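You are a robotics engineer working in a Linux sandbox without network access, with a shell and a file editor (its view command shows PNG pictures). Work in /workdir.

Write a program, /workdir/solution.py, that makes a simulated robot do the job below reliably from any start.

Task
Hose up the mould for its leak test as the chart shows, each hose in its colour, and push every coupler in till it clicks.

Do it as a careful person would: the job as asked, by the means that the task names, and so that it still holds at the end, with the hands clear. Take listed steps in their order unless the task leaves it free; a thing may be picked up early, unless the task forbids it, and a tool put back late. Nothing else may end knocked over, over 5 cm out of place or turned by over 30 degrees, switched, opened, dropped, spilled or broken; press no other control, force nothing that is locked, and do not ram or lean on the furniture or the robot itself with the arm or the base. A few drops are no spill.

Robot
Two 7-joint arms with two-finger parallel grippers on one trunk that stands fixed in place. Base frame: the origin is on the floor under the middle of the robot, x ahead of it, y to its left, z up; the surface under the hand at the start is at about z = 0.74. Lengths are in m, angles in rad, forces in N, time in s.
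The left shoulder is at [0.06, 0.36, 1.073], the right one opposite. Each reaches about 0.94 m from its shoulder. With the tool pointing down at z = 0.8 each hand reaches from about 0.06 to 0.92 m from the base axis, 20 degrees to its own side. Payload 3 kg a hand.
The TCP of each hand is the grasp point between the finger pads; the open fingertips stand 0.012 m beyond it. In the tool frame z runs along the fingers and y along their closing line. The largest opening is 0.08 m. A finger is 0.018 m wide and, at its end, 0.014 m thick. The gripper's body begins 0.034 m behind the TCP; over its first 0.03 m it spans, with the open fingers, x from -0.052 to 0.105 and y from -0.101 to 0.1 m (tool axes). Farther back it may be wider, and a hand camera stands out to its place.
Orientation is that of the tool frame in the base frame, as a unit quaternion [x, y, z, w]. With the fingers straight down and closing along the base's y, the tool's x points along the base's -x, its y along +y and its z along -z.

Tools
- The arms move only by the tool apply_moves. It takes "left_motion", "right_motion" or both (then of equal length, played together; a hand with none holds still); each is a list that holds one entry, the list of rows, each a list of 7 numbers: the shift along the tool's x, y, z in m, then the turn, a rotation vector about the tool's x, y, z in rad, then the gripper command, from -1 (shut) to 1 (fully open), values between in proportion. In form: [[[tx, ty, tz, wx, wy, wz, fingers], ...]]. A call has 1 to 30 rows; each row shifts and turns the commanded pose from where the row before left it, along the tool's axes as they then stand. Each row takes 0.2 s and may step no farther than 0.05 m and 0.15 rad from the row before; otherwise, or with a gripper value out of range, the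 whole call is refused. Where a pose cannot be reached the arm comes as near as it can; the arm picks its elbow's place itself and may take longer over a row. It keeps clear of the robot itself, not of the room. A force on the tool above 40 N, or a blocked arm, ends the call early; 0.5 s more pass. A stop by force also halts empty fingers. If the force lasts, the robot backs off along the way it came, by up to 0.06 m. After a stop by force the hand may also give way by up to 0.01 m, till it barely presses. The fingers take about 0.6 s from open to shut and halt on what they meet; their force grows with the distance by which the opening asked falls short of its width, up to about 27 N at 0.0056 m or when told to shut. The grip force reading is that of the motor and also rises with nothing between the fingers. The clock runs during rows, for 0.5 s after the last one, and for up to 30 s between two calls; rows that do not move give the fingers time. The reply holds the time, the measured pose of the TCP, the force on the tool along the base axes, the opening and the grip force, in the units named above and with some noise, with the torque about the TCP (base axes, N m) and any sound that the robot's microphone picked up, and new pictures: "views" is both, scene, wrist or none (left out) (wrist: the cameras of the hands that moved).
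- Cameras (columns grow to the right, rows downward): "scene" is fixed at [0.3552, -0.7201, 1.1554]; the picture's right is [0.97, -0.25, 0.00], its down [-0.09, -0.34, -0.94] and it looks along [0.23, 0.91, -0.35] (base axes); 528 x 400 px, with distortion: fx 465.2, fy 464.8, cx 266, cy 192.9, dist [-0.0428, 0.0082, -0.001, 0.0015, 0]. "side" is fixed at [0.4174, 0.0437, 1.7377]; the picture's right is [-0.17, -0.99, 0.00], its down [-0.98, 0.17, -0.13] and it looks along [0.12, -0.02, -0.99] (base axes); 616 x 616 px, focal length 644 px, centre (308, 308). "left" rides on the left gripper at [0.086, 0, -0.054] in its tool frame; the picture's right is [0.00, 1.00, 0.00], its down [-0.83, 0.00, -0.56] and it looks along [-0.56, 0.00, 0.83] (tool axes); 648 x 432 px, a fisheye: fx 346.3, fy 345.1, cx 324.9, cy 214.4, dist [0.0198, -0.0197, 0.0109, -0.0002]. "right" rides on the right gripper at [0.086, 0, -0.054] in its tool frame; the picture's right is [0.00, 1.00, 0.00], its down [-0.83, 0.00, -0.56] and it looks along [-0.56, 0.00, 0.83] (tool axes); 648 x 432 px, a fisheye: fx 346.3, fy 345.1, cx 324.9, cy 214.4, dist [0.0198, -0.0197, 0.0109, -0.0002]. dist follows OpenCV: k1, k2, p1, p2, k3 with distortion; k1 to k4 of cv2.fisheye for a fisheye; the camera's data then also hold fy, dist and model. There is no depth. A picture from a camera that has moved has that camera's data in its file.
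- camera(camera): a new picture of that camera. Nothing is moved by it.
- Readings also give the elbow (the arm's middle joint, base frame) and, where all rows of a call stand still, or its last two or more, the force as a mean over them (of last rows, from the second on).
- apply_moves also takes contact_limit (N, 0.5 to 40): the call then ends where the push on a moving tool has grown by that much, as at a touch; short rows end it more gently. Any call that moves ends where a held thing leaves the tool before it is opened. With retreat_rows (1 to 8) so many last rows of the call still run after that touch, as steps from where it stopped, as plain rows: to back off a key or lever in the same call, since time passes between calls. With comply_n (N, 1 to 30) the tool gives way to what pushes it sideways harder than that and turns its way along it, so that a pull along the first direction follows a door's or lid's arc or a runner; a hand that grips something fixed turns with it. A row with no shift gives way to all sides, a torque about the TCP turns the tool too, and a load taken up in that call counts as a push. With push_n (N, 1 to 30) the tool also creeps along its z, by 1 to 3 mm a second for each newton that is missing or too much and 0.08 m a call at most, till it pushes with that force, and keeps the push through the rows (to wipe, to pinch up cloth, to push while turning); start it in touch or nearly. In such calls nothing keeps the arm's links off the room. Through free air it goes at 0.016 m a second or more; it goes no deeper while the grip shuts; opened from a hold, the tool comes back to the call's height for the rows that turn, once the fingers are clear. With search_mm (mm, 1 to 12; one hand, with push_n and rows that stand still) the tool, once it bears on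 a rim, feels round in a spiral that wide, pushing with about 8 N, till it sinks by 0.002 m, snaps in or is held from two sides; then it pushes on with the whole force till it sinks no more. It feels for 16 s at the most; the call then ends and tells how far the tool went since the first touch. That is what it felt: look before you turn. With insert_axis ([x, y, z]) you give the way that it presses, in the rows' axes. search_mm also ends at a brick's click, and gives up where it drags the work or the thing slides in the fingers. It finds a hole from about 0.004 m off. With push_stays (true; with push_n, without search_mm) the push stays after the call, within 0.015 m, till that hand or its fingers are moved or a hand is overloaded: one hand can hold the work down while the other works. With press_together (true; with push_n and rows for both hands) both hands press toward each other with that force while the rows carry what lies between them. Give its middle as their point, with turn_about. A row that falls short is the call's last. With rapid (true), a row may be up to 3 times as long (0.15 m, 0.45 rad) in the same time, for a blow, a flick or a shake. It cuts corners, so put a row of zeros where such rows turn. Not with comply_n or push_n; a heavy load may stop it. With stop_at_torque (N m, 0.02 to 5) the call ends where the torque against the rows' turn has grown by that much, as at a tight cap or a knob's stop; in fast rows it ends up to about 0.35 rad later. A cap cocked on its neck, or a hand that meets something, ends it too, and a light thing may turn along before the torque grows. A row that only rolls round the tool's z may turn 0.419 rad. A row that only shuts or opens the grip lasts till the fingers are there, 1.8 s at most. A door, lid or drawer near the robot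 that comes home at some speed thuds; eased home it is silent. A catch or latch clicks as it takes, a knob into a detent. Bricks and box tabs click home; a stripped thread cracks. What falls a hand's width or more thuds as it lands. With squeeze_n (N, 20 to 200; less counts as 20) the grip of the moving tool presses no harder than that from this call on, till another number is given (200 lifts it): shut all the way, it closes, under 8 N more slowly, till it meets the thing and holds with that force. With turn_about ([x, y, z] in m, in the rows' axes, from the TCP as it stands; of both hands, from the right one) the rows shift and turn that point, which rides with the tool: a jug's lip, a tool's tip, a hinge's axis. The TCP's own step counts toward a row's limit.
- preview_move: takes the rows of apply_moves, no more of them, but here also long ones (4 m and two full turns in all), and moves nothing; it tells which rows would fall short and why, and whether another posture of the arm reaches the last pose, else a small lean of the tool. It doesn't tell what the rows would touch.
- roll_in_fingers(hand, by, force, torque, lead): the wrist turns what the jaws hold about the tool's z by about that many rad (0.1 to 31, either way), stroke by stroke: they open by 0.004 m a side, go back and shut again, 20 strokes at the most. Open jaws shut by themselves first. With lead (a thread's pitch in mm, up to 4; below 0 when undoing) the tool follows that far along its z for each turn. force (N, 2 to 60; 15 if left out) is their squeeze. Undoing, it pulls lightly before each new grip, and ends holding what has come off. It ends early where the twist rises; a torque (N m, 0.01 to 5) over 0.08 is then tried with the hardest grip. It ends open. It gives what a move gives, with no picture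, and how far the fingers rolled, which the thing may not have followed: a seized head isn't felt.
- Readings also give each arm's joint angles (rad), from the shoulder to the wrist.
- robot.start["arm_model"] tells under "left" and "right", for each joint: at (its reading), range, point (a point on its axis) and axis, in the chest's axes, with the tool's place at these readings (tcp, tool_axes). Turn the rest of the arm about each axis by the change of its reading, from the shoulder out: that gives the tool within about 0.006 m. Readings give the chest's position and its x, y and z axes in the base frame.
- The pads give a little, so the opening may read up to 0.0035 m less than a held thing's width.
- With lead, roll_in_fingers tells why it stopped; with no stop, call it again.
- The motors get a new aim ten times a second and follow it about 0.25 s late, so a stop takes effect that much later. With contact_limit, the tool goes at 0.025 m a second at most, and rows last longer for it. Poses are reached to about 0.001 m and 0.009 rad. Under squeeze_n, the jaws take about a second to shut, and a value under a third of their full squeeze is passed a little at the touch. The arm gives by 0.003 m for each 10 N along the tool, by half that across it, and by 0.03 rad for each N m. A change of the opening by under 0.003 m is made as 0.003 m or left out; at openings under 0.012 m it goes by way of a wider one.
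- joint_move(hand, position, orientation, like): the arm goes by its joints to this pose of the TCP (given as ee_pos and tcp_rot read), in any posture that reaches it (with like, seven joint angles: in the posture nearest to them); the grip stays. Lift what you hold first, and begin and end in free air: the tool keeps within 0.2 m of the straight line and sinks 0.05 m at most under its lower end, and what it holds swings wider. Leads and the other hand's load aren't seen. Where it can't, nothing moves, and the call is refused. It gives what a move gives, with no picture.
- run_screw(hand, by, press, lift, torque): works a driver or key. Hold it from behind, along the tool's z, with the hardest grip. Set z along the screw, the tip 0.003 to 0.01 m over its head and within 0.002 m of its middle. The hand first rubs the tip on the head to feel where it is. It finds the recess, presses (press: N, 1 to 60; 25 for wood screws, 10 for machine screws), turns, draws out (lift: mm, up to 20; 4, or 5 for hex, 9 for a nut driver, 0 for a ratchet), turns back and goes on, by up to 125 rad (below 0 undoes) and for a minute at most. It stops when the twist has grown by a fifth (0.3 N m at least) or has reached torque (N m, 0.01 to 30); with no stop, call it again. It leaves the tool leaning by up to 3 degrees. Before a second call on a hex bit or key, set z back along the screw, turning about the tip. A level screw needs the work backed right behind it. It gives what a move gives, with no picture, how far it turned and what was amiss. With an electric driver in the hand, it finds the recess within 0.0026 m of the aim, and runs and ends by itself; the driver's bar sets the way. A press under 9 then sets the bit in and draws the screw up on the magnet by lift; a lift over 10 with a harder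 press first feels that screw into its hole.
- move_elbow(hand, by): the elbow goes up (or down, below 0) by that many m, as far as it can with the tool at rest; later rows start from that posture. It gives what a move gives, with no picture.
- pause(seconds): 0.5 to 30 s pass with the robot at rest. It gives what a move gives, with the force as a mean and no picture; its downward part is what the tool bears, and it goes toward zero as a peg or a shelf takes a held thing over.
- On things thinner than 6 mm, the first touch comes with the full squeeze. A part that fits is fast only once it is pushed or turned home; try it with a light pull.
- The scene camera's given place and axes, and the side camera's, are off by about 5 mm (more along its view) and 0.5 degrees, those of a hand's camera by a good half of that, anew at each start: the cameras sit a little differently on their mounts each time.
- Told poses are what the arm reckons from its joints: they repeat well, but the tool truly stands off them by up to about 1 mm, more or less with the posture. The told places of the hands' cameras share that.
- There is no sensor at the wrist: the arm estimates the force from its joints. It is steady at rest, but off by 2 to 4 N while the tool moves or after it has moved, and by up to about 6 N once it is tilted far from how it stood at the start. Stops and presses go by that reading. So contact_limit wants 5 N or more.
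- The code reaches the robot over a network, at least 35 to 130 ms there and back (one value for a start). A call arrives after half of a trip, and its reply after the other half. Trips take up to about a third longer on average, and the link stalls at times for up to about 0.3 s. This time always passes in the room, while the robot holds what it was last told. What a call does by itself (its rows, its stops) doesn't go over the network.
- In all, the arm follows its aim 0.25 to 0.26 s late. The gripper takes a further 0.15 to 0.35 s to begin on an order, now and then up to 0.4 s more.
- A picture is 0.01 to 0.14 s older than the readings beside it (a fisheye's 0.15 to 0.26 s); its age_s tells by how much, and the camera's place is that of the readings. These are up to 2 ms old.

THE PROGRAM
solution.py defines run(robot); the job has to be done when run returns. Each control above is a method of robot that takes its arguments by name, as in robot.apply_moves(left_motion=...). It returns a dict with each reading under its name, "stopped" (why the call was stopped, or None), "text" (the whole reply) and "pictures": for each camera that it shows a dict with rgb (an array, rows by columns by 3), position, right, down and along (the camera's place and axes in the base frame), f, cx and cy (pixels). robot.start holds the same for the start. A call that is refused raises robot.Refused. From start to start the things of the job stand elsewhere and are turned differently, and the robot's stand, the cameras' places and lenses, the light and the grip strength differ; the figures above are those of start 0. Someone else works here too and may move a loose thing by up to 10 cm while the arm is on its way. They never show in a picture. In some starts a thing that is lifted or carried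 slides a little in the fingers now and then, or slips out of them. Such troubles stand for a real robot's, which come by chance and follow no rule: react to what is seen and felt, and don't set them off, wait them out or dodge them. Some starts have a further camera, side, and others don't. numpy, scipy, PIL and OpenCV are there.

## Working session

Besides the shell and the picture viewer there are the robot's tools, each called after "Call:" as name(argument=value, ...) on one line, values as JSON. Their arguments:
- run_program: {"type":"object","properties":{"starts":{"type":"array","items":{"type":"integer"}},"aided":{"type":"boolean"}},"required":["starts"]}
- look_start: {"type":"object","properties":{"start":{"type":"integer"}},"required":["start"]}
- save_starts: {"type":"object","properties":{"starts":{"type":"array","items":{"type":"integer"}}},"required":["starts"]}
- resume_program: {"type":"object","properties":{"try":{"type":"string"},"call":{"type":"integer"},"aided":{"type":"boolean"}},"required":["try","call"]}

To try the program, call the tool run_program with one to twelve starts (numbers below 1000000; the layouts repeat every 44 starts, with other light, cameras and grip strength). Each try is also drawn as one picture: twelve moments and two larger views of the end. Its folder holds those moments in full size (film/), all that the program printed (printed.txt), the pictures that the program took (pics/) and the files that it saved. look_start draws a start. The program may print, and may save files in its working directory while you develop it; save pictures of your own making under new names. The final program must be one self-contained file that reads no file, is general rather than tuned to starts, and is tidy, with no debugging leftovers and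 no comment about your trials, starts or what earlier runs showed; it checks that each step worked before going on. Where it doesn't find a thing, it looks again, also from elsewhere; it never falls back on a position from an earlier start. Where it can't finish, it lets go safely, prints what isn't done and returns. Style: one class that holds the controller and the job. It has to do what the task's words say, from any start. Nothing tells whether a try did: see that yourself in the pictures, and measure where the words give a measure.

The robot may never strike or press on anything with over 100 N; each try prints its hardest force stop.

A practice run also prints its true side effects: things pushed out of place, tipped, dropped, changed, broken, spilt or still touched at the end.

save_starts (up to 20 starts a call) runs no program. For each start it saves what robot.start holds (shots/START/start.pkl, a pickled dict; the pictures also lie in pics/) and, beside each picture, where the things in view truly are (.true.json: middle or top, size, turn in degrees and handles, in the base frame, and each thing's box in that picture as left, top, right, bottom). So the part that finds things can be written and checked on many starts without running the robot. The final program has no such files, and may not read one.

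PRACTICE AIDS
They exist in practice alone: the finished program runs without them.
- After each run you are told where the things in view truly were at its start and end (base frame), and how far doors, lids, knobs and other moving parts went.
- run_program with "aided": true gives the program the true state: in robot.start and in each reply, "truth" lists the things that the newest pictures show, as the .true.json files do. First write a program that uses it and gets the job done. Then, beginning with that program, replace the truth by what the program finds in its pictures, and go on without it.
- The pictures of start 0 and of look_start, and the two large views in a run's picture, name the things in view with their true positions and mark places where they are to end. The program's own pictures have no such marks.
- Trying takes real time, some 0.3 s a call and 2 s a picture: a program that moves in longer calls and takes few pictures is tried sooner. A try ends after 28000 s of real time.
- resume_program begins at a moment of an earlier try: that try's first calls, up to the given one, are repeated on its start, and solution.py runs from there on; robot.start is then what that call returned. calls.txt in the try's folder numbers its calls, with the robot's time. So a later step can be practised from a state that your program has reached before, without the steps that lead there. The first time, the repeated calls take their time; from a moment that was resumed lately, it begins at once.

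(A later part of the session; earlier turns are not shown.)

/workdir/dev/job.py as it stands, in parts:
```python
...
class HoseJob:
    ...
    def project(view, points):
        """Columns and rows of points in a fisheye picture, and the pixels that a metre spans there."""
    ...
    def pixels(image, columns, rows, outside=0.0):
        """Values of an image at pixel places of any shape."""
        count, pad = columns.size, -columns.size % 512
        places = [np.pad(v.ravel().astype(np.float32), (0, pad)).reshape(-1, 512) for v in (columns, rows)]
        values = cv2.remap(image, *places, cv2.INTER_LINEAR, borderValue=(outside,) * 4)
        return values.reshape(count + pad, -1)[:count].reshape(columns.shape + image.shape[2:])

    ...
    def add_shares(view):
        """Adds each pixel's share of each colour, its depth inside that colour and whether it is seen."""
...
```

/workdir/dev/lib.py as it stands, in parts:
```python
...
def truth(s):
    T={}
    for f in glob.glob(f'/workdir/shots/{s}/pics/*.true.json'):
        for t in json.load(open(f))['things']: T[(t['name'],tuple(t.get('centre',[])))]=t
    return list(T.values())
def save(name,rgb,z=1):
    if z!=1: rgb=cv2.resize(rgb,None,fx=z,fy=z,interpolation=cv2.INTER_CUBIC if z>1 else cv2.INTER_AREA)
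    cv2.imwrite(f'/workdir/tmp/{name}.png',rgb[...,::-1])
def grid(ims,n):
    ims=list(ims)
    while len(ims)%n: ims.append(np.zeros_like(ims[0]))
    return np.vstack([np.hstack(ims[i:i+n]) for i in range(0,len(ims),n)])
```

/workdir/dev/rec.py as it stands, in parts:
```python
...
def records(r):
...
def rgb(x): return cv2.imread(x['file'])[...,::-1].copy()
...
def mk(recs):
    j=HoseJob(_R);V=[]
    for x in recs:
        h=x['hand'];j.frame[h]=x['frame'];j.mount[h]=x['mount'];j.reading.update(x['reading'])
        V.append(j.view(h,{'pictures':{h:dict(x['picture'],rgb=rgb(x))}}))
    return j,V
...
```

```bash
cd /workdir && grep -E "^(ACT|END|CRASH|  FAILED|SURVEY)|FORCE40|pop" runs/014_start2/log.txt | sed -E 's/ s0\.[0-9]+//g; s/ at\[[^]]*\]//; s/ tilt[0-9]+//' | cut -c1-420 | sed -n '1,2p;9,42p'
```

```text
SURVEY 1 call 29 t=66 8 bla(-137,-225,8 y19 p0)~bla(-150,-186,8 y19 p0)m0.24 | red(-78,-118,8 y16 p0)~red(-90,-77,8 y16 p1)m0.63 | blu(-79,-27,8 y4 p-0)~blu(-78,-4,8 y-2 p-0)m0.58 | blu(-139,106,8 y47 p-1)~blu(-152,122,8 y39 p1)m0.57
ACT 1 drag cost 0.28 l blu(-152,122,8 y39 p1) b86 yaw31 open30 slant0 [0.  0.1 0. ]
  FAILED push_home
  FAILED insert
SURVEY 5 call 108 t=283 9 red(12,-242,9 y165 p-4)~NONE | bla(-28,-231,8 y-18 p2)~bla@D(-12,-155,42 y0 p0)m0.24 | red(-78,-118,8 y16 p0)~red(-90,-78,8 y16 p0)m0.52 | blu(-119,-6,8 y-26 p0)~blu(-103,10,8 y-31 p-0)m0.54 | blu(-89,115,8 y5 p-1)~blu(-101,176,8 y17 p0)m0.59
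ACT 5 plug cost 0.13 r bla(-28,-231,8 y-18 p2) b9 yaw-10 open30 slant0 E
SURVEY 6 call 128 t=333 8 E=D[-12 -10 0.60 m0.24] | red(-77,-118,8 y17 p0)~red(-89,-78,8 y16 p0)m0.58 | blu(-118,-7,8 y-26 p-0)~blu(-102,9,8 y-31 p-0)m0.55 | blu(-89,115,8 y5 p-0)~blu(-102,176,8 y16 p0)m0.59
SURVEY 7 call 138 t=360 9 E=D[-12 -12 0.56 m0.21] | red(-78,-118,8 y16 p-0)~red(-90,-77,8 y16 p-0)m0.63 | blu(-118,-7,8 y-26 p1)~blu(-102,10,8 y-31 p-0)m0.56 | blu(-89,115,8 y5 p-0)~blu(-102,176,8 y17 p1)m0.60 | blu(12,325,23 y-139 p1)~NONE
SURVEY 8 call 148 t=386 8 E=D[-12 -11 0.60 m0.22] | red(-78,-118,8 y16 p0)~red(-90,-77,8 y16 p-0)m0.61 | blu(-118,-7,8 y-26 p-0)~blu(-102,10,8 y-31 p-0)m0.58 | blu(-89,115,8 y5 p-0)~blu(-102,176,8 y17 p1)m0.60
SURVEY 9 call 158 t=414 8 E=D[-12 -12 0.59 m0.23] | red(-78,-118,8 y16 p0)~red(-90,-77,8 y16 p0)m0.62 | blu(-118,-6,8 y-26 p0)~blu(-103,10,8 y-31 p-0)m0.58 | blu(-89,115,8 y5 p0)~blu(-102,176,8 y17 p0)m0.60
SURVEY 10 call 168 t=443 8 E=D[-12 -12 0.56 m0.22] | red(-78,-118,8 y16 p0)~red(-90,-77,8 y16 p1)m0.61 | blu(-118,-7,9 y-27 p0)~blu(-103,10,8 y-31 p0)m0.56 | blu(-89,115,8 y5 p0)~blu(-102,176,8 y16 p1)m0.61
ACT 10 lay_out cost 0.00 l red(-90,-77,8 y16 p1) b9 yaw16 open30 slant0 0.31
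SURVEY 11 call 188 t=498 8 E=D[-12 -11 0.61 m0.27] | blu(-117,-6,8 y-27 p0)~blu(-104,11,9 y-36 p1)m0.57 | blu(-89,117,8 y5 p-0)~blu(-103,181,8 y15 p1)m0.57 | red(-167,175,15 y-52 p3)~red(-93,308,8 y-4 p0)m0.59
ACT 11 lay_out cost 0.00 l red(-167,175,15 y-52 p3) b9 yaw-52 open30 slant0 0.25
SURVEY 12 call 207 t=548 8 E=D[-12 -12 0.61 m0.25] | blu(-118,-6,8 y-27 p-0)~blu(-104,11,8 y-35 p0)m0.57 | blu(-89,117,8 y5 p0)~blu(-104,181,8 y15 p0)m0.61 | red(-90,252,8 y-3 p-2)~red(-88,307,8 y4 p0)m0.64
ACT 12 drag cost 0.28 r blu(-118,-6,8 y-27 p-0) b77 yaw-27 open25 slant0 [0. 0. 0.]
SURVEY 13 call 225 t=592 8 E=D[-12 -11 0.60 m0.23] | blu(-107,10,8 y-22 p-0)~blu(-96,28,8 y-30 p1)m0.57 | blu(-89,118,8 y4 p-0)~blu(-103,181,8 y15 p1)m0.63 | red(-90,252,8 y-3 p-2)~red(-88,307,8 y5 p1)m0.64
ACT 13 drag cost 0.27 r blu(-107,10,8 y-22 p-0) b68 yaw-21 open21 slant0 [-0. -0.  0.]
SURVEY 14 call 243 t=637 8 E=D[-13 -11 0.58 m0.25] | blu(-122,-28,9 y-33 p0)~blu(-91,27,9 y-26 p0)m0.55 | blu(-92,116,8 y10 p-1)~blu(-108,179,8 y20 p0)m0.57 | red(-90,252,8 y-3 p-2)~red(-88,308,8 y5 p-0)m0.63
ACT 14 lay_out cost 0.00 r blu(-122,-28,9 y-33 p0) b9 yaw-33 open30 slant0 0.005
SURVEY 15 call 262 t=688 8 E=D[-12 -11 0.63 m0.25] | blu(-91,1,8 y3 p0)~blu(-89,40,8 y3 p0)m0.57 | blu(-97,107,8 y35 p0)~blu(-129,147,8 y42 p1)m0.55 | red(-90,252,8 y-3 p-1)~red(-88,307,8 y5 p1)m0.61
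ACT 15 lay_out cost 0.00 l blu(-129,147,8 y42 p1) b9 yaw42 open30 slant0 0.175
SURVEY 16 call 281 t=739 8 E=D[-12 -12 0.60 m0.25] | blu(-112,31,8 y-21 p0)~blu(-101,71,8 y-21 p0)m0.58 | blu(-81,106,8 y-6 p-0)~blu(-90,176,8 y7 p1)m0.62 | red(-90,252,9 y-3 p-2)~red(-88,307,8 y5 p1)m0.64
ACT 16 lay_out cost 0.00 r blu(-112,31,8 y-21 p0) b9 yaw-21 open30 slant0 0.005
SURVEY 17 call 300 t=789 8 E=D[-12 -12 0.62 m0.27] | blu(-92,5,8 y2 p0)~blu(-90,59,8 y8 p0)m0.61 | blu(-87,104,8 y34 p-1)~blu(-119,145,8 y42 p1)m0.60 | red(-90,252,8 y-3 p-2)~red(-88,307,8 y4 p1)m0.64
ACT 17 lay_out cost 0.00 l blu(-119,145,8 y42 p1) b9 yaw42 open30 slant0 0.175
SURVEY 18 call 319 t=839 8 E=D[-12 -10 0.62 m0.26] | blu(-110,37,8 y-18 p0)~blu(-99,86,8 y-17 p0)m0.60 | blu(-82,101,8 y-8 p-1)~blu(-88,177,8 y6 p0)m0.62 | red(-90,252,9 y-3 p-2)~red(-88,307,8 y4 p1)m0.63
ACT 18 lay_out cost 0.00 r blu(-110,37,8 y-18 p0) b9 yaw-18 open30 slant0 0.005
SURVEY 19 call 338 t=890 8 E=D[-11 -12 0.62 m0.25] | blu(-90,4,8 y-2 p-0)~blu(-88,74,8 y11 p1)m0.64 | blu(-84,108,8 y30 p-1)~blu(-112,153,8 y38 p1)m0.63 | red(-90,252,9 y-3 p-2)~red(-88,307,8 y4 p1)m0.66
ACT 19 lay_out cost 0.00 l blu(-112,153,8 y38 p1) b9 yaw38 open30 slant0 0.175
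SURVEY 20 call 357 t=939 8 E=D[-11 -11 0.60 m0.23] | blu(-115,41,8 y-20 p0)~blu(-102,94,8 y-17 p0)m0.61 | blu(-85,108,8 y-6 p-2)~blu(-89,175,8 y3 p0)m0.64 | red(-90,252,9 y-3 p-2)~red(-88,307,8 y4 p1)m0.65
ACT 20 plug cost 0.00 r blu(-115,41,8 y-20 p0) b9 yaw-20 open30 slant0 C 0.03 0.15
  FAILED push_home
  FAILED insert
SURVEY 21 call 380 t=1007 8 E=D[-12 -11 0.62 m0.26] | blu(-80,-30,8 y3 p0)~blu(-90,42,8 y18 p0)m0.59 | blu(-101,90,8 y46 p-1)~blu(-137,119,8 y52 p0)m0.58 | red(-90,252,8 y-3 p-2)~red(-88,308,8 y5 p1)m0.63
ACT 21 plug cost 0.00 r blu(-80,-30,8 y3 p0) b9 yaw3 open30 slant0 C 0.03 0.15
```

```bash
cd /workdir/dev && ls ../shots | wc -l && python3 - <<'E'
from lib import *
import os
for s in sorted(int(d) for d in os.listdir('../shots')):
    T=truth(s)
    names={t['name'] for t in T}
    if s==2: print(names)
    B=[t for t in T if 'manifold' in t['name']]
    if not B: print(s,'no manifold');continue
    o=np.array(B[0]['centre'])
    if s==2: print(B[0])
    C=[(t['name'][:3],np.array(t['centre'])-o,t['yaw']) for t in T if 'coupler' in t['name']]
    ex=[(n,(c*1e3).round()[:2].astype(int).tolist(),y) for n,c,y in C if c[0]>-0.055 or abs(c[1])>.3 or c[0]<-.21]
    if ex: print(s,o[:2],len(C),ex)
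E
```

```text
44
0 no manifold
1 no manifold
{'black hose', 'locating ring', 'black coupler', 'red hose', 'blue hose', 'blue coupler', 'red coupler'}
2 no manifold
3 no manifold
4 no manifold
5 no manifold
6 no manifold
7 no manifold
8 no manifold
9 no manifold
10 no manifold
11 no manifold
12 no manifold
13 no manifold
14 no manifold
15 no manifold
16 no manifold
17 no manifold
18 no manifold
19 no manifold
20 no manifold
21 no manifold
22 no manifold
23 no manifold
24 no manifold
25 no manifold
26 no manifold
27 no manifold
28 no manifold
29 no manifold
30 no manifold
31 no manifold
32 no manifold
33 no manifold
34 no manifold
35 no manifold
36 no manifold
37 no manifold
38 no manifold
39 no manifold
40 no manifold
41 no manifold
42 no manifold
43 no manifold
```

```bash
cd /workdir/dev && python3 - <<'E'
from rec import *
R=records('/workdir/runs/014_start2')
S=[x for x in R if x['tag']=='survey' and x['cycle']==1]
save('a',grid([np.uint8((rgb(S[0])*1.3).clip(0,255)),np.uint8((rgb(S[1])*1.3).clip(0,255))],2))
E
```

```text
(no output)
```

View /workdir/tmp/a.png

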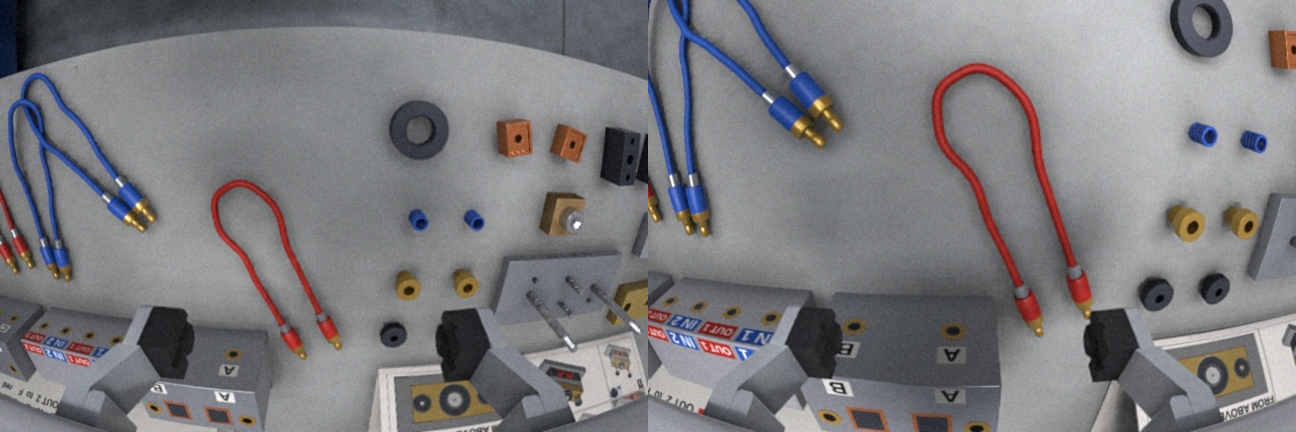

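```bash
cd /workdir/dev && cat rig.py | head -40; python3 - <<'E'
from lib import *
import os,collections
cnt=collections.Counter()
for s in range(44):
    T=truth(s)
    cnt.update({t['name'] for t in T})
print(cnt)
for s in (0,1,2,3,5):
    print(s,[(t['name'],t['centre'],t['size']) for t in truth(s) if 'coupler' not in t['name'] and not t['name'].endswith(' hose')])
print([(t['name'],t['centre']) for t in truth(2) if 'red' in t['name']])
E
```

```text
from lib import *
from scipy import ndimage as ndi
import time
np.set_printoptions(precision=3,suppress=True,linewidth=150)
LAT=np.array([.21,.14,.07,.03,-.01,-.05,-.115,-.155,-.195,-.235])
def chroma(rgb):
    l=np.log(cv2.GaussianBlur(rgb.astype(np.float32),(0,0),.6)+8)
    a=l[...,0]-l[...,1];b=l[...,2]-l[...,1]
    return a-np.median(a),b-np.median(b)
def brass(rgb):
    a,b=chroma(rgb)
    return np.clip((-b-.15)/.25,0,1)*np.clip((.75-a)/.15,0,1)
def samp(p,im,X):
    m=project(p,X).astype(np.float32);return cv2.remap(im,m[...,0],m[...,1],cv2.INTER_LINEAR)
def find(views):
    s=.002;gx,gy=np.meshgrid(np.arange(.5,1.0,s),np.arange(-.55,.55,s),indexing='ij');G=np.stack([gx,gy,0*gx+.783],-1)
    tot=0
    for p in views:
        B=brass(p['rgb']).astype(np.float32);an=np.arange(8)*np.pi/4
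        ring=np.sort([samp(p,B,G+[0,.0068*np.cos(t),.0068*np.sin(t)]) for t in an],0)[:5].mean(0)
        out=np.mean([samp(p,B,G+[0,.014*np.cos(t),.014*np.sin(t)]) for t in an[::2]],0)
        r=np.clip(ring-samp(p,B,G)-out,0,1)
        r=cv2.GaussianBlur(cv2.dilate(r,np.ones((7,7),np.uint8)),(0,0),1.5)
        tot=np.maximum(tot,r)
    best=(0,)
    for yaw in np.radians(np.arange(-30,30.1,1)):
        sc=sum(cv2.warpAffine(tot,np.float32([[1,0,-l*np.cos(yaw)/s],[0,1,l*np.sin(yaw)/s]]),tot.shape[::-1]) for l in LAT)
        i=np.unravel_index(sc.argmax(),sc.shape)
        if sc[i]>best[0]:best=(sc[i],gx[i],gy[i],np.degrees(yaw))
    return np.array(best)
if __name__=='__main__':
    R={}
    for s in range(44):
        P=start(s)['pictures'];t=time.time()
        R[s]=r=find([P['left'],P['right']]);c,sn=np.cos(np.radians(r[3])),np.sin(np.radians(r[3]))
        ports=np.c_[r[1]-LAT*sn,r[2]+LAT*c];d=np.minimum(np.hypot(*(ports-[.06,.36]).T),np.hypot(*(ports-[.06,-.36]).T))
        cs=np.array([[*t['centre'][:2]] for t in truth(s) if 'coupler' in t['name']])-r[1:3];cs=cs@np.array([[c,-sn],[sn,c]])
        print(s,r,'reach %.2f'%d.max(),'coupl',cs.min(0),cs.max(0),[(np.array(t['centre'][:2])-r[1:3])@np.array([[c,-sn],[sn,c]]) for t in truth(s) if 'coupler' not in t['name'] and not t['name'].endswith('hose')])
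    pickle.dump(R,open('rigs.pkl','wb'))
Counter({'black hose': 44, 'red hose': 44, 'blue coupler': 44, 'black coupler': 44, 'blue hose': 44, 'red coupler': 44, 'guide bush': 17, 'locating ring': 16, 'return spring': 10, 'hose chart': 1})
0 [('guide bush', [0.62, 0.38, 0.753], [0.024, 0.024, 0.026])]
1 [('return spring', [0.605, 0.485, 0.75], [0.015, 0.014, 0.019])]
2 [('locating ring', [0.575, 0.33, 0.745], [0.05, 0.05, 0.011])]
3 [('locating ring', [0.575, 0.38, 0.745], [0.05, 0.05, 0.011])]
5 [('hose chart', [0.912, -0.022, 0.883], [0.42, 0.117, 0.287])]
[('red hose', [0.691, 0.195, 0.744]), ('red coupler', [0.783, 0.257, 0.748]), ('red coupler', [0.8, 0.218, 0.748]), ('red hose', [0.601, -0.179, 0.744]), ('red coupler', [0.699, -0.128, 0.748]), ('red coupler', [0.711, -0.169, 0.748])]
```

```bash
cd /workdir/dev && python3 - <<'E'
from lib import *
R=pickle.load(open('rigs.pkl','rb'))
for s in range(44):
    r=R[s];o=np.array([.64+.05*round((r[1]-.64)/.05),.05*round(r[2]/.05)])
    C=[(t['name'][:3],((np.array(t['centre'][:2])-o)*1e3).round().astype(int).tolist(),int(t['yaw']+90+90)%180-90) for t in truth(s) if 'coupler' in t['name']]
    ex=[(n,c,y) for n,c,y in C if c[0]>-38 or c[1]>300 or c[1]<-255 or c[0]<-200 or abs(y)>55]
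    if ex: print(s,o.round(2),'%.0f'%r[3],ex)
E
```

```text
1 [ 0.74 -0.1 ] 0 [('blu', [-83, 341], -31), ('blu', [-105, 305], -31), ('red', [-72, 448], -25), ('red', [-90, 410], -25)]
2 [ 0.79 -0.05] 0 [('red', [-7, 307], 23), ('red', [10, 268], 23)]
4 [0.74 0.1 ] 1 [('blu', [-37, 4], 28)]
5 [0.74 0.05] 0 [('bla', [-67, -258], -24)]
6 [ 0.79 -0.2 ] 0 [('blu', [-169, 335], 21), ('blu', [-218, 443], 7), ('blu', [-213, 401], 7), ('red', [-205, 543], 21), ('red', [-190, 504], 21), ('bla', [-123, 68], -65), ('bla', [-144, 55], -56)]
7 [0.74 0.05] 8 [('blu', [-18, 23], 22), ('blu', [-3, -16], 22), ('red', [-16, 234], 18), ('red', [-3, 194], 18)]
8 [0.79 0.05] 0 [('red', [-106, -124], -57)]
10 [0.69 0.3 ] -12 [('blu', [-45, -279], 14), ('blu', [-24, -134], 1), ('blu', [-24, -176], 1), ('red', [-1, -25], -7), ('red', [-6, -67], -7), ('red', [-36, -324], -32), ('red', [-64, -362], -34), ('bla', [-1, -482], -3), ('bla', [-3, -524], -3)]
11 [ 0.74 -0.05] 0 [('bla', [-47, -288], 5), ('bla', [-43, -330], 6)]
12 [ 0.79 -0.1 ] 0 [('red', [-31, 277], -31)]
13 [0.69 0.1 ] 4 [('blu', [40, -17], -33), ('blu', [31, -40], -27), ('blu', [-7, 126], 53), ('blu', [10, 109], 25), ('red', [54, 263], -31), ('red', [32, 227], -31), ('red', [51, -83], 3), ('red', [54, -125], 3), ('bla', [31, -171], 21), ('bla', [47, -210], 21)]
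15 [0.79 0.  ] 1 [('bla', [-71, -256], 0)]
17 [0.74 0.15] -1 [('blu', [-202, 14], 7), ('red', [-162, -287], 9), ('bla', [-198, -371], 7), ('bla', [-193, -413], 7)]
19 [0.74 0.1 ] -1 [('red', [-236, 167], 21), ('red', [-224, 144], 27), ('bla', [-151, -293], 9)]
20 [0.79 0.05] 0 [('blu', [-35, 79], 8)]
21 [ 0.69 -0.05] -4 [('blu', [-19, -14], -7), ('blu', [-24, -55], -7), ('blu', [-3, 123], -5), ('blu', [-12, 68], -10), ('red', [-61, 240], 57), ('red', [-28, -113], -6), ('red', [-32, -154], -6), ('bla', [-36, -285], 14)]
22 [ 0.74 -0.05] -2 [('blu', [-17, -15], 2), ('blu', [-15, -57], 2), ('blu', [2, 69], 1), ('blu', [3, 27], 1), ('red', [-35, 161], 9), ('red', [-28, 119], 9), ('red', [1, -135], 5), ('red', [4, -177], 5), ('bla', [-44, -280], 17)]
23 [0.64 0.1 ] -4 [('blu', [9, 42], 5), ('blu', [12, 0], 5), ('blu', [37, 129], -17), ('blu', [25, 89], -17), ('red', [11, -82], 25), ('red', [19, -120], -13), ('bla', [16, -216], -89), ('bla', [-6, -217], -78)]
24 [ 0.79 -0.25] -1 [('blu', [-211, 330], 24), ('blu', [-142, 425], -13), ('blu', [-145, 398], -7), ('red', [-196, 535], 32), ('red', [-176, 506], 35)]
25 [0.74 0.05] 0 [('bla', [-89, -288], -29), ('bla', [-117, -297], -87)]
27 [ 0.74 -0.1 ] 0 [('red', [12, 309], 5), ('red', [15, 267], 5)]
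28 [0.74 0.2 ] -27 [('blu', [-29, -59], 34), ('blu', [-14, -90], 3), ('red', [-32, 183], 15), ('red', [-22, 142], 15), ('bla', [-55, -276], 18), ('bla', [-42, -316], 18)]
29 [0.74 0.15] -2 [('blu', [-206, -35], 0), ('blu', [-208, -70], 4), ('red', [-205, 103], 30), ('red', [-171, -266], -2), ('bla', [-205, -329], 20), ('bla', [-190, -368], 21)]
30 [ 0.79 -0.05] -1 [('blu', [-212, 138], -13), ('blu', [-221, 98], -13), ('red', [-201, 370], 34), ('red', [-178, 329], 31), ('bla', [-205, -167], -19)]
31 [ 0.79 -0.05] 2 [('blu', [-208, 56], -8), ('blu', [-214, 14], -8), ('red', [-268, 266], 22), ('red', [-253, 227], 22), ('red', [-220, -33], -1), ('red', [-222, -75], -1)]
33 [ 0.69 -0.1 ] 1 [('bla', [-93, -262], -18)]
35 [0.54 0.05] -1 [('blu', [7, 73], 11), ('blu', [13, 32], 11), ('blu', [25, 159], 7), ('blu', [33, 118], 8), ('red', [-27, 272], -13), ('red', [-36, 231], -13), ('bla', [36, -143], -29), ('bla', [15, -180], -28)]
36 [ 0.64 -0.15] 26 [('blu', [17, 7], 40), ('blu', [25, -15], 11), ('blu', [-6, 153], 33), ('blu', [14, 120], 34), ('red', [34, 310], 5), ('red', [37, 269], 5), ('red', [35, -35], 2), ('red', [37, -77], 2), ('bla', [-30, -122], -13)]
37 [0.79 0.15] 0 [('blu', [-221, -131], 17), ('blu', [-209, -171], 17), ('red', [-217, 73], -25), ('red', [-235, 34], -25), ('red', [-230, -234], 13), ('red', [-221, -275], 13), ('bla', [-165, -340], -11), ('bla', [-173, -382], -11)]
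38 [ 0.74 -0.3 ] 0 [('blu', [-84, 351], -2), ('blu', [-86, 309], -2), ('red', [-76, 431], -2), ('red', [-77, 389], -1)]
39 [ 0.79 -0.05] -1 [('blu', [-36, 3], -19)]
40 [ 0.64 -0.05] 1 [('bla', [-71, -276], -11)]
41 [0.64 0.  ] 0 [('bla', [-41, -272], 21)]
42 [ 0.74 -0.1 ] 1 [('bla', [-178, -212], -66), ('bla', [-213, -229], -64)]
43 [0.64 0.15] -29 [('bla', [-138, -290], 2), ('bla', [-136, -332], 2)]
```

```bash
cd /workdir/dev && python3 - <<'E'
from lib import *
off={'guide bush':(-.07,.38),'return spring':(-.135,.385),'locating ring':(-.215,.38)}
O={}
for s in range(44):
    T=truth(s);t=[t for t in T if t['name'] in off]
    o=np.array(t[0]['centre'][:2])-off[t[0]['name']] if t else np.array([.74,.05]);O[s]=o
    C=[(t['name'][:3],((np.array(t['centre'][:2])-o)*1e3).round().astype(int).tolist(),int(t['yaw']+90+90)%180-90) for t in T if 'coupler' in t['name']]
    ex=[(n,c,y) for n,c,y in C if c[0]>-32 or c[1]>300 or c[1]<-255 or c[0]<-190 or abs(y)>55]
    if ex: print(s,o.round(3),ex)
pickle.dump(O,open('origins.pkl','wb'))
E
```

```text
2 [ 0.79 -0.05] [('red', [-7, 307], 23), ('red', [10, 268], 23)]
5 [0.74 0.05] [('bla', [-67, -258], -24)]
6 [0.69 0.1 ] [('bla', [-23, -232], -65), ('bla', [-44, -245], -56)]
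8 [0.79 0.05] [('red', [-106, -124], -57)]
10 [0.74 0.05] [('bla', [-53, -274], -3)]
11 [ 0.74 -0.1 ] [('bla', [-43, -280], 6)]
12 [ 0.79 -0.1 ] [('red', [-31, 277], -31)]
15 [0.79 0.  ] [('bla', [-71, -256], 0)]
17 [0.64 0.  ] [('bla', [-93, -263], 7)]
21 [ 0.74 -0.1 ] [('red', [-111, 290], 57)]
23 [0.74 0.1 ] [('bla', [-84, -216], -89), ('bla', [-106, -217], -78)]
25 [0.74 0.05] [('bla', [-89, -288], -29), ('bla', [-117, -297], -87)]
27 [ 0.74 -0.1 ] [('red', [12, 309], 5), ('red', [15, 267], 5)]
30 [0.69 0.05] [('bla', [-105, -267], -19)]
33 [ 0.69 -0.1 ] [('bla', [-93, -262], -18)]
40 [ 0.64 -0.05] [('bla', [-71, -276], -11)]
41 [0.64 0.  ] [('bla', [-41, -272], 21)]
42 [ 0.74 -0.1 ] [('bla', [-178, -212], -66), ('bla', [-213, -229], -64)]
```

```bash
cd /workdir/dev && cat > top.py <<'E'
from rec import *
import sys
def top(R,cycle,z=.004,res=.001,box=(-.33,.07,-.33,.42)):
    S=[x for x in R if x['tag']=='survey' and x['cycle']==cycle];j,V=mk(S)
    gx,gy=np.meshgrid(np.arange(box[1],box[0],-res),np.arange(box[3],box[2],-res),indexing='ij');G=np.stack([gx,gy,0*gx+z],-1)
    best=np.full(gx.shape,9.);im=np.zeros(gx.shape+(3,),np.uint8)
    for v in V:
        j.add_shares(v);c,r,s=j.project(v,G);ok=j.pixels(v.seen,c,r)>0.02
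        d=np.where(ok,np.abs(gy-v.eye[1])+(0.2 if v.eye[2]>.25 else 0),8);m=d<best;best[m]=d[m];im[m]=np.clip(j.pixels(v.picture['rgb'],c,r)[m]*1.25,0,255)
    cv2.putText(im,str(cycle),(5,20),0,.7,(255,255,0),2);return im
if __name__=='__main__':
    R=records(glob.glob('/workdir/runs/'+sys.argv[1])[0]);cs=[int(a) for a in sys.argv[2:]]
    save('a',grid([top(R,c) for c in cs],2 if len(cs)>1 else 1),.85 if len(cs)>1 else 1.3)
E
python3 top.py 014_start2 1 14 15 16
```

```text
(no output)
```

View /workdir/tmp/a.png

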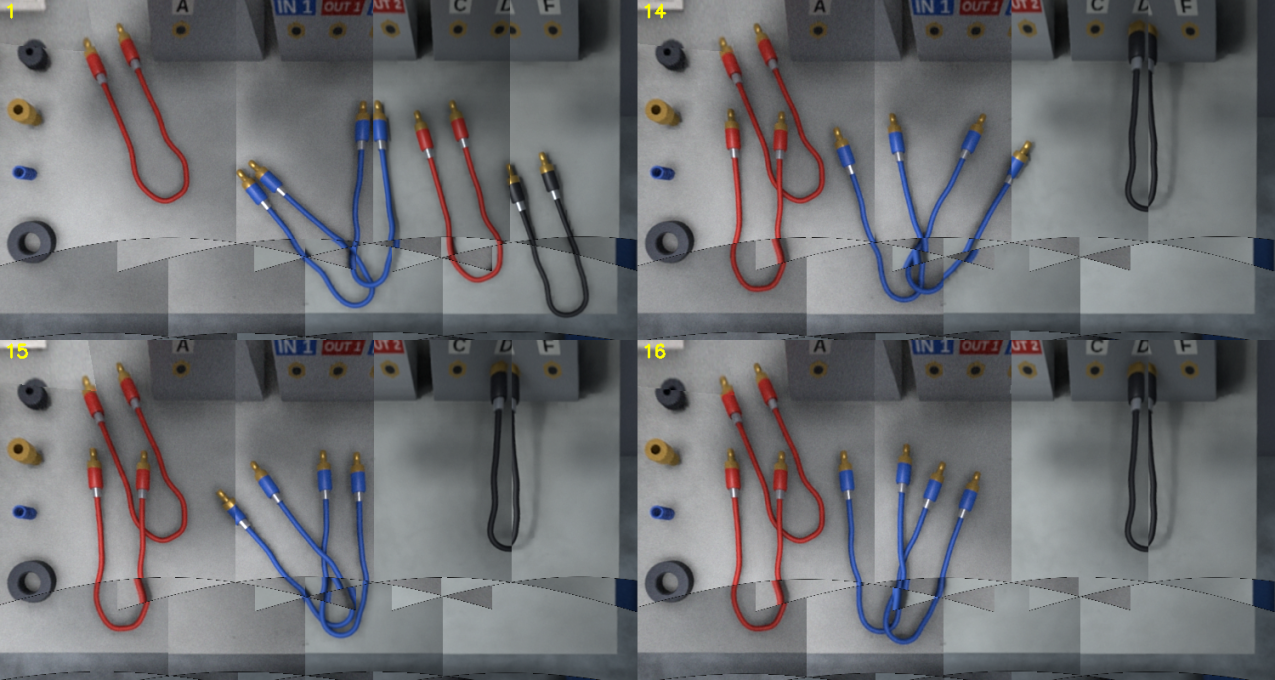

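```bash
cd /workdir && grep -B9 -A7 FORCE40 runs/014_start0/log.txt | cut -c1-230; cd dev; python3 - <<'E'
from lib import *
for s in range(44):
    H=[t['name'][:3]+'%d'%round(t['centre'][2]*1e3-740) for t in truth(s) if t['name'].endswith(' hose') and t['centre'][2]>.7445]
    if H: print(s,H,end='; ')
E
```

```text
    284 t=728 insert l [-33.5  -9.5  49.4] F [-0.6 -0.6  1. ] w14.6 TOUCH  TRUE tip[1.  1.  0.5] yaw0.0 pit1.0 inhand[-3.6 -0.2  8.6]
    285 t=732 push_home l [-18.5 -10.1  50.4] F [ 0.9 -1.7 -0.6] w14.6 SANK snap TRUE tip[16.   0.5  1.5] yaw1.0 pit1.0 inhand[-3.8 -0.6  8.5]
    286 t=734 let_go l [-18.5 -10.1  50.4] F [ 0.7 -1.1  0.6] w25.6   
    287 t=735 let_go l [-41.1 -10.6 116. ] F [ 1.4 -0.1  0.3] w25.6   
SURVEY 14 call 298 t=759 10 F=OUT 2[-12 -10 s0.74 0.69 m0.59] | E=D[-12 -12 s0.56 0.58 m0.19] | C=IN 2[-10 -11 s0.71 0.61 m0.53] | blu(-57,119,8 y-4 p1 s0.81)~blu(-54,161,8 y-4 p2 s0.81)m0.62 | red(-90,249,8 y-1 p1 s0.89)~red(-85,
  plan cost 0.00 l blu(-54,161,8 y-4 p2 s0.81) b9 at[-62.7 161.2  15.5] yaw-4 tilt22 open30 slant0 
ACT 14 plug cost 0.00 l blu(-54,161,8 y-4 p2 s0.81) b9 at[-62.7 161.2  15.5] yaw-4 tilt22 open30 slant0 A 0.11 0.15
    299 t=766 take l [-90.5 163.2  84. ] F [1.  1.2 0.2] w30.0   
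  there True [-0.5  0.1  0. ] 0.55
    300 t=770 take l [-61.8 161.4  15.7] F [ 0.7 -0.4  0.1] w30.0 FORCE40  TRUE tip[-27.1  19.  -34. ] yaw-4.0 pit0.0 inhand[-3.4 -0.6  9.1]
    301 t=771 take l [-61.9 161.5  15.7] F [ 0.6 -0.1 -0.3] w14.8   TRUE tip[-27.1  19.  -34. ] yaw-4.0 pit0.0 inhand[-3.5 -0.7  9.2]
    302 t=775 swing l [-74.9 169.7  75. ] F [0.7 0.7 0.5] w14.8   
    303 t=778 insert l [-43.9 209.7  49.9] F [-0.1  0.8  0.3] w14.8   TRUE tip[-9.  0.  1.] yaw0.0 pit2.0 inhand[-3.7 -0.3  9.2]
    304 t=779 insert l [-29.2 210.   50.3] F [-3.9  1.2  0.7] w14.8   TRUE tip[5.  0.  1.5] yaw0.0 pit1.0 inhand[-3.2 -0.6  8.4]
    305 t=782 push_home l [-16.9 209.9  49.6] F [ 0.4  0.  -0.3] w14.8 SANK snap TRUE tip[16.  0.  0.] yaw0.0 pit0.0 inhand[-2.2 -0.5  8.2]
    306 t=783 let_go l [-16.8 209.9  49.6] F [-0.2  0.5  1.1] w25.8   
    307 t=784 let_go l [-38.7 209.5 114.9] F [ 1.8  0.7 -0.8] w25.8   
2 ['blu8', 'blu6']; 3 ['blu7']; 4 ['blu6', 'red11']; 6 ['bla15']; 7 ['red11', 'bla8']; 8 ['blu10', 'red8']; 9 ['red14', 'bla8']; 10 ['blu7', 'red8']; 13 ['blu8', 'blu14']; 15 ['blu9']; 18 ['blu9']; 19 ['blu7', 'red7']; 20 ['blu7', 'blu11']; 21 ['red14']; 23 ['red13', 'bla16']; 24 ['blu7', 'red6']; 25 ['red8', 'red14', 'bla19']; 26 ['blu8', 'red9']; 28 ['blu11', 'red8']; 29 ['blu11', 'blu8']; 30 ['blu10', 'red6']; 32 ['blu9']; 33 ['blu14']; 34 ['red6', 'bla5']; 36 ['blu14']; 38 ['red8', 'bla7']; 39 ['blu7', 'blu7', 'red9', 'bla6']; 41 ['blu9', 'blu5']; 42 ['bla10']; 43 ['red6']; 
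```

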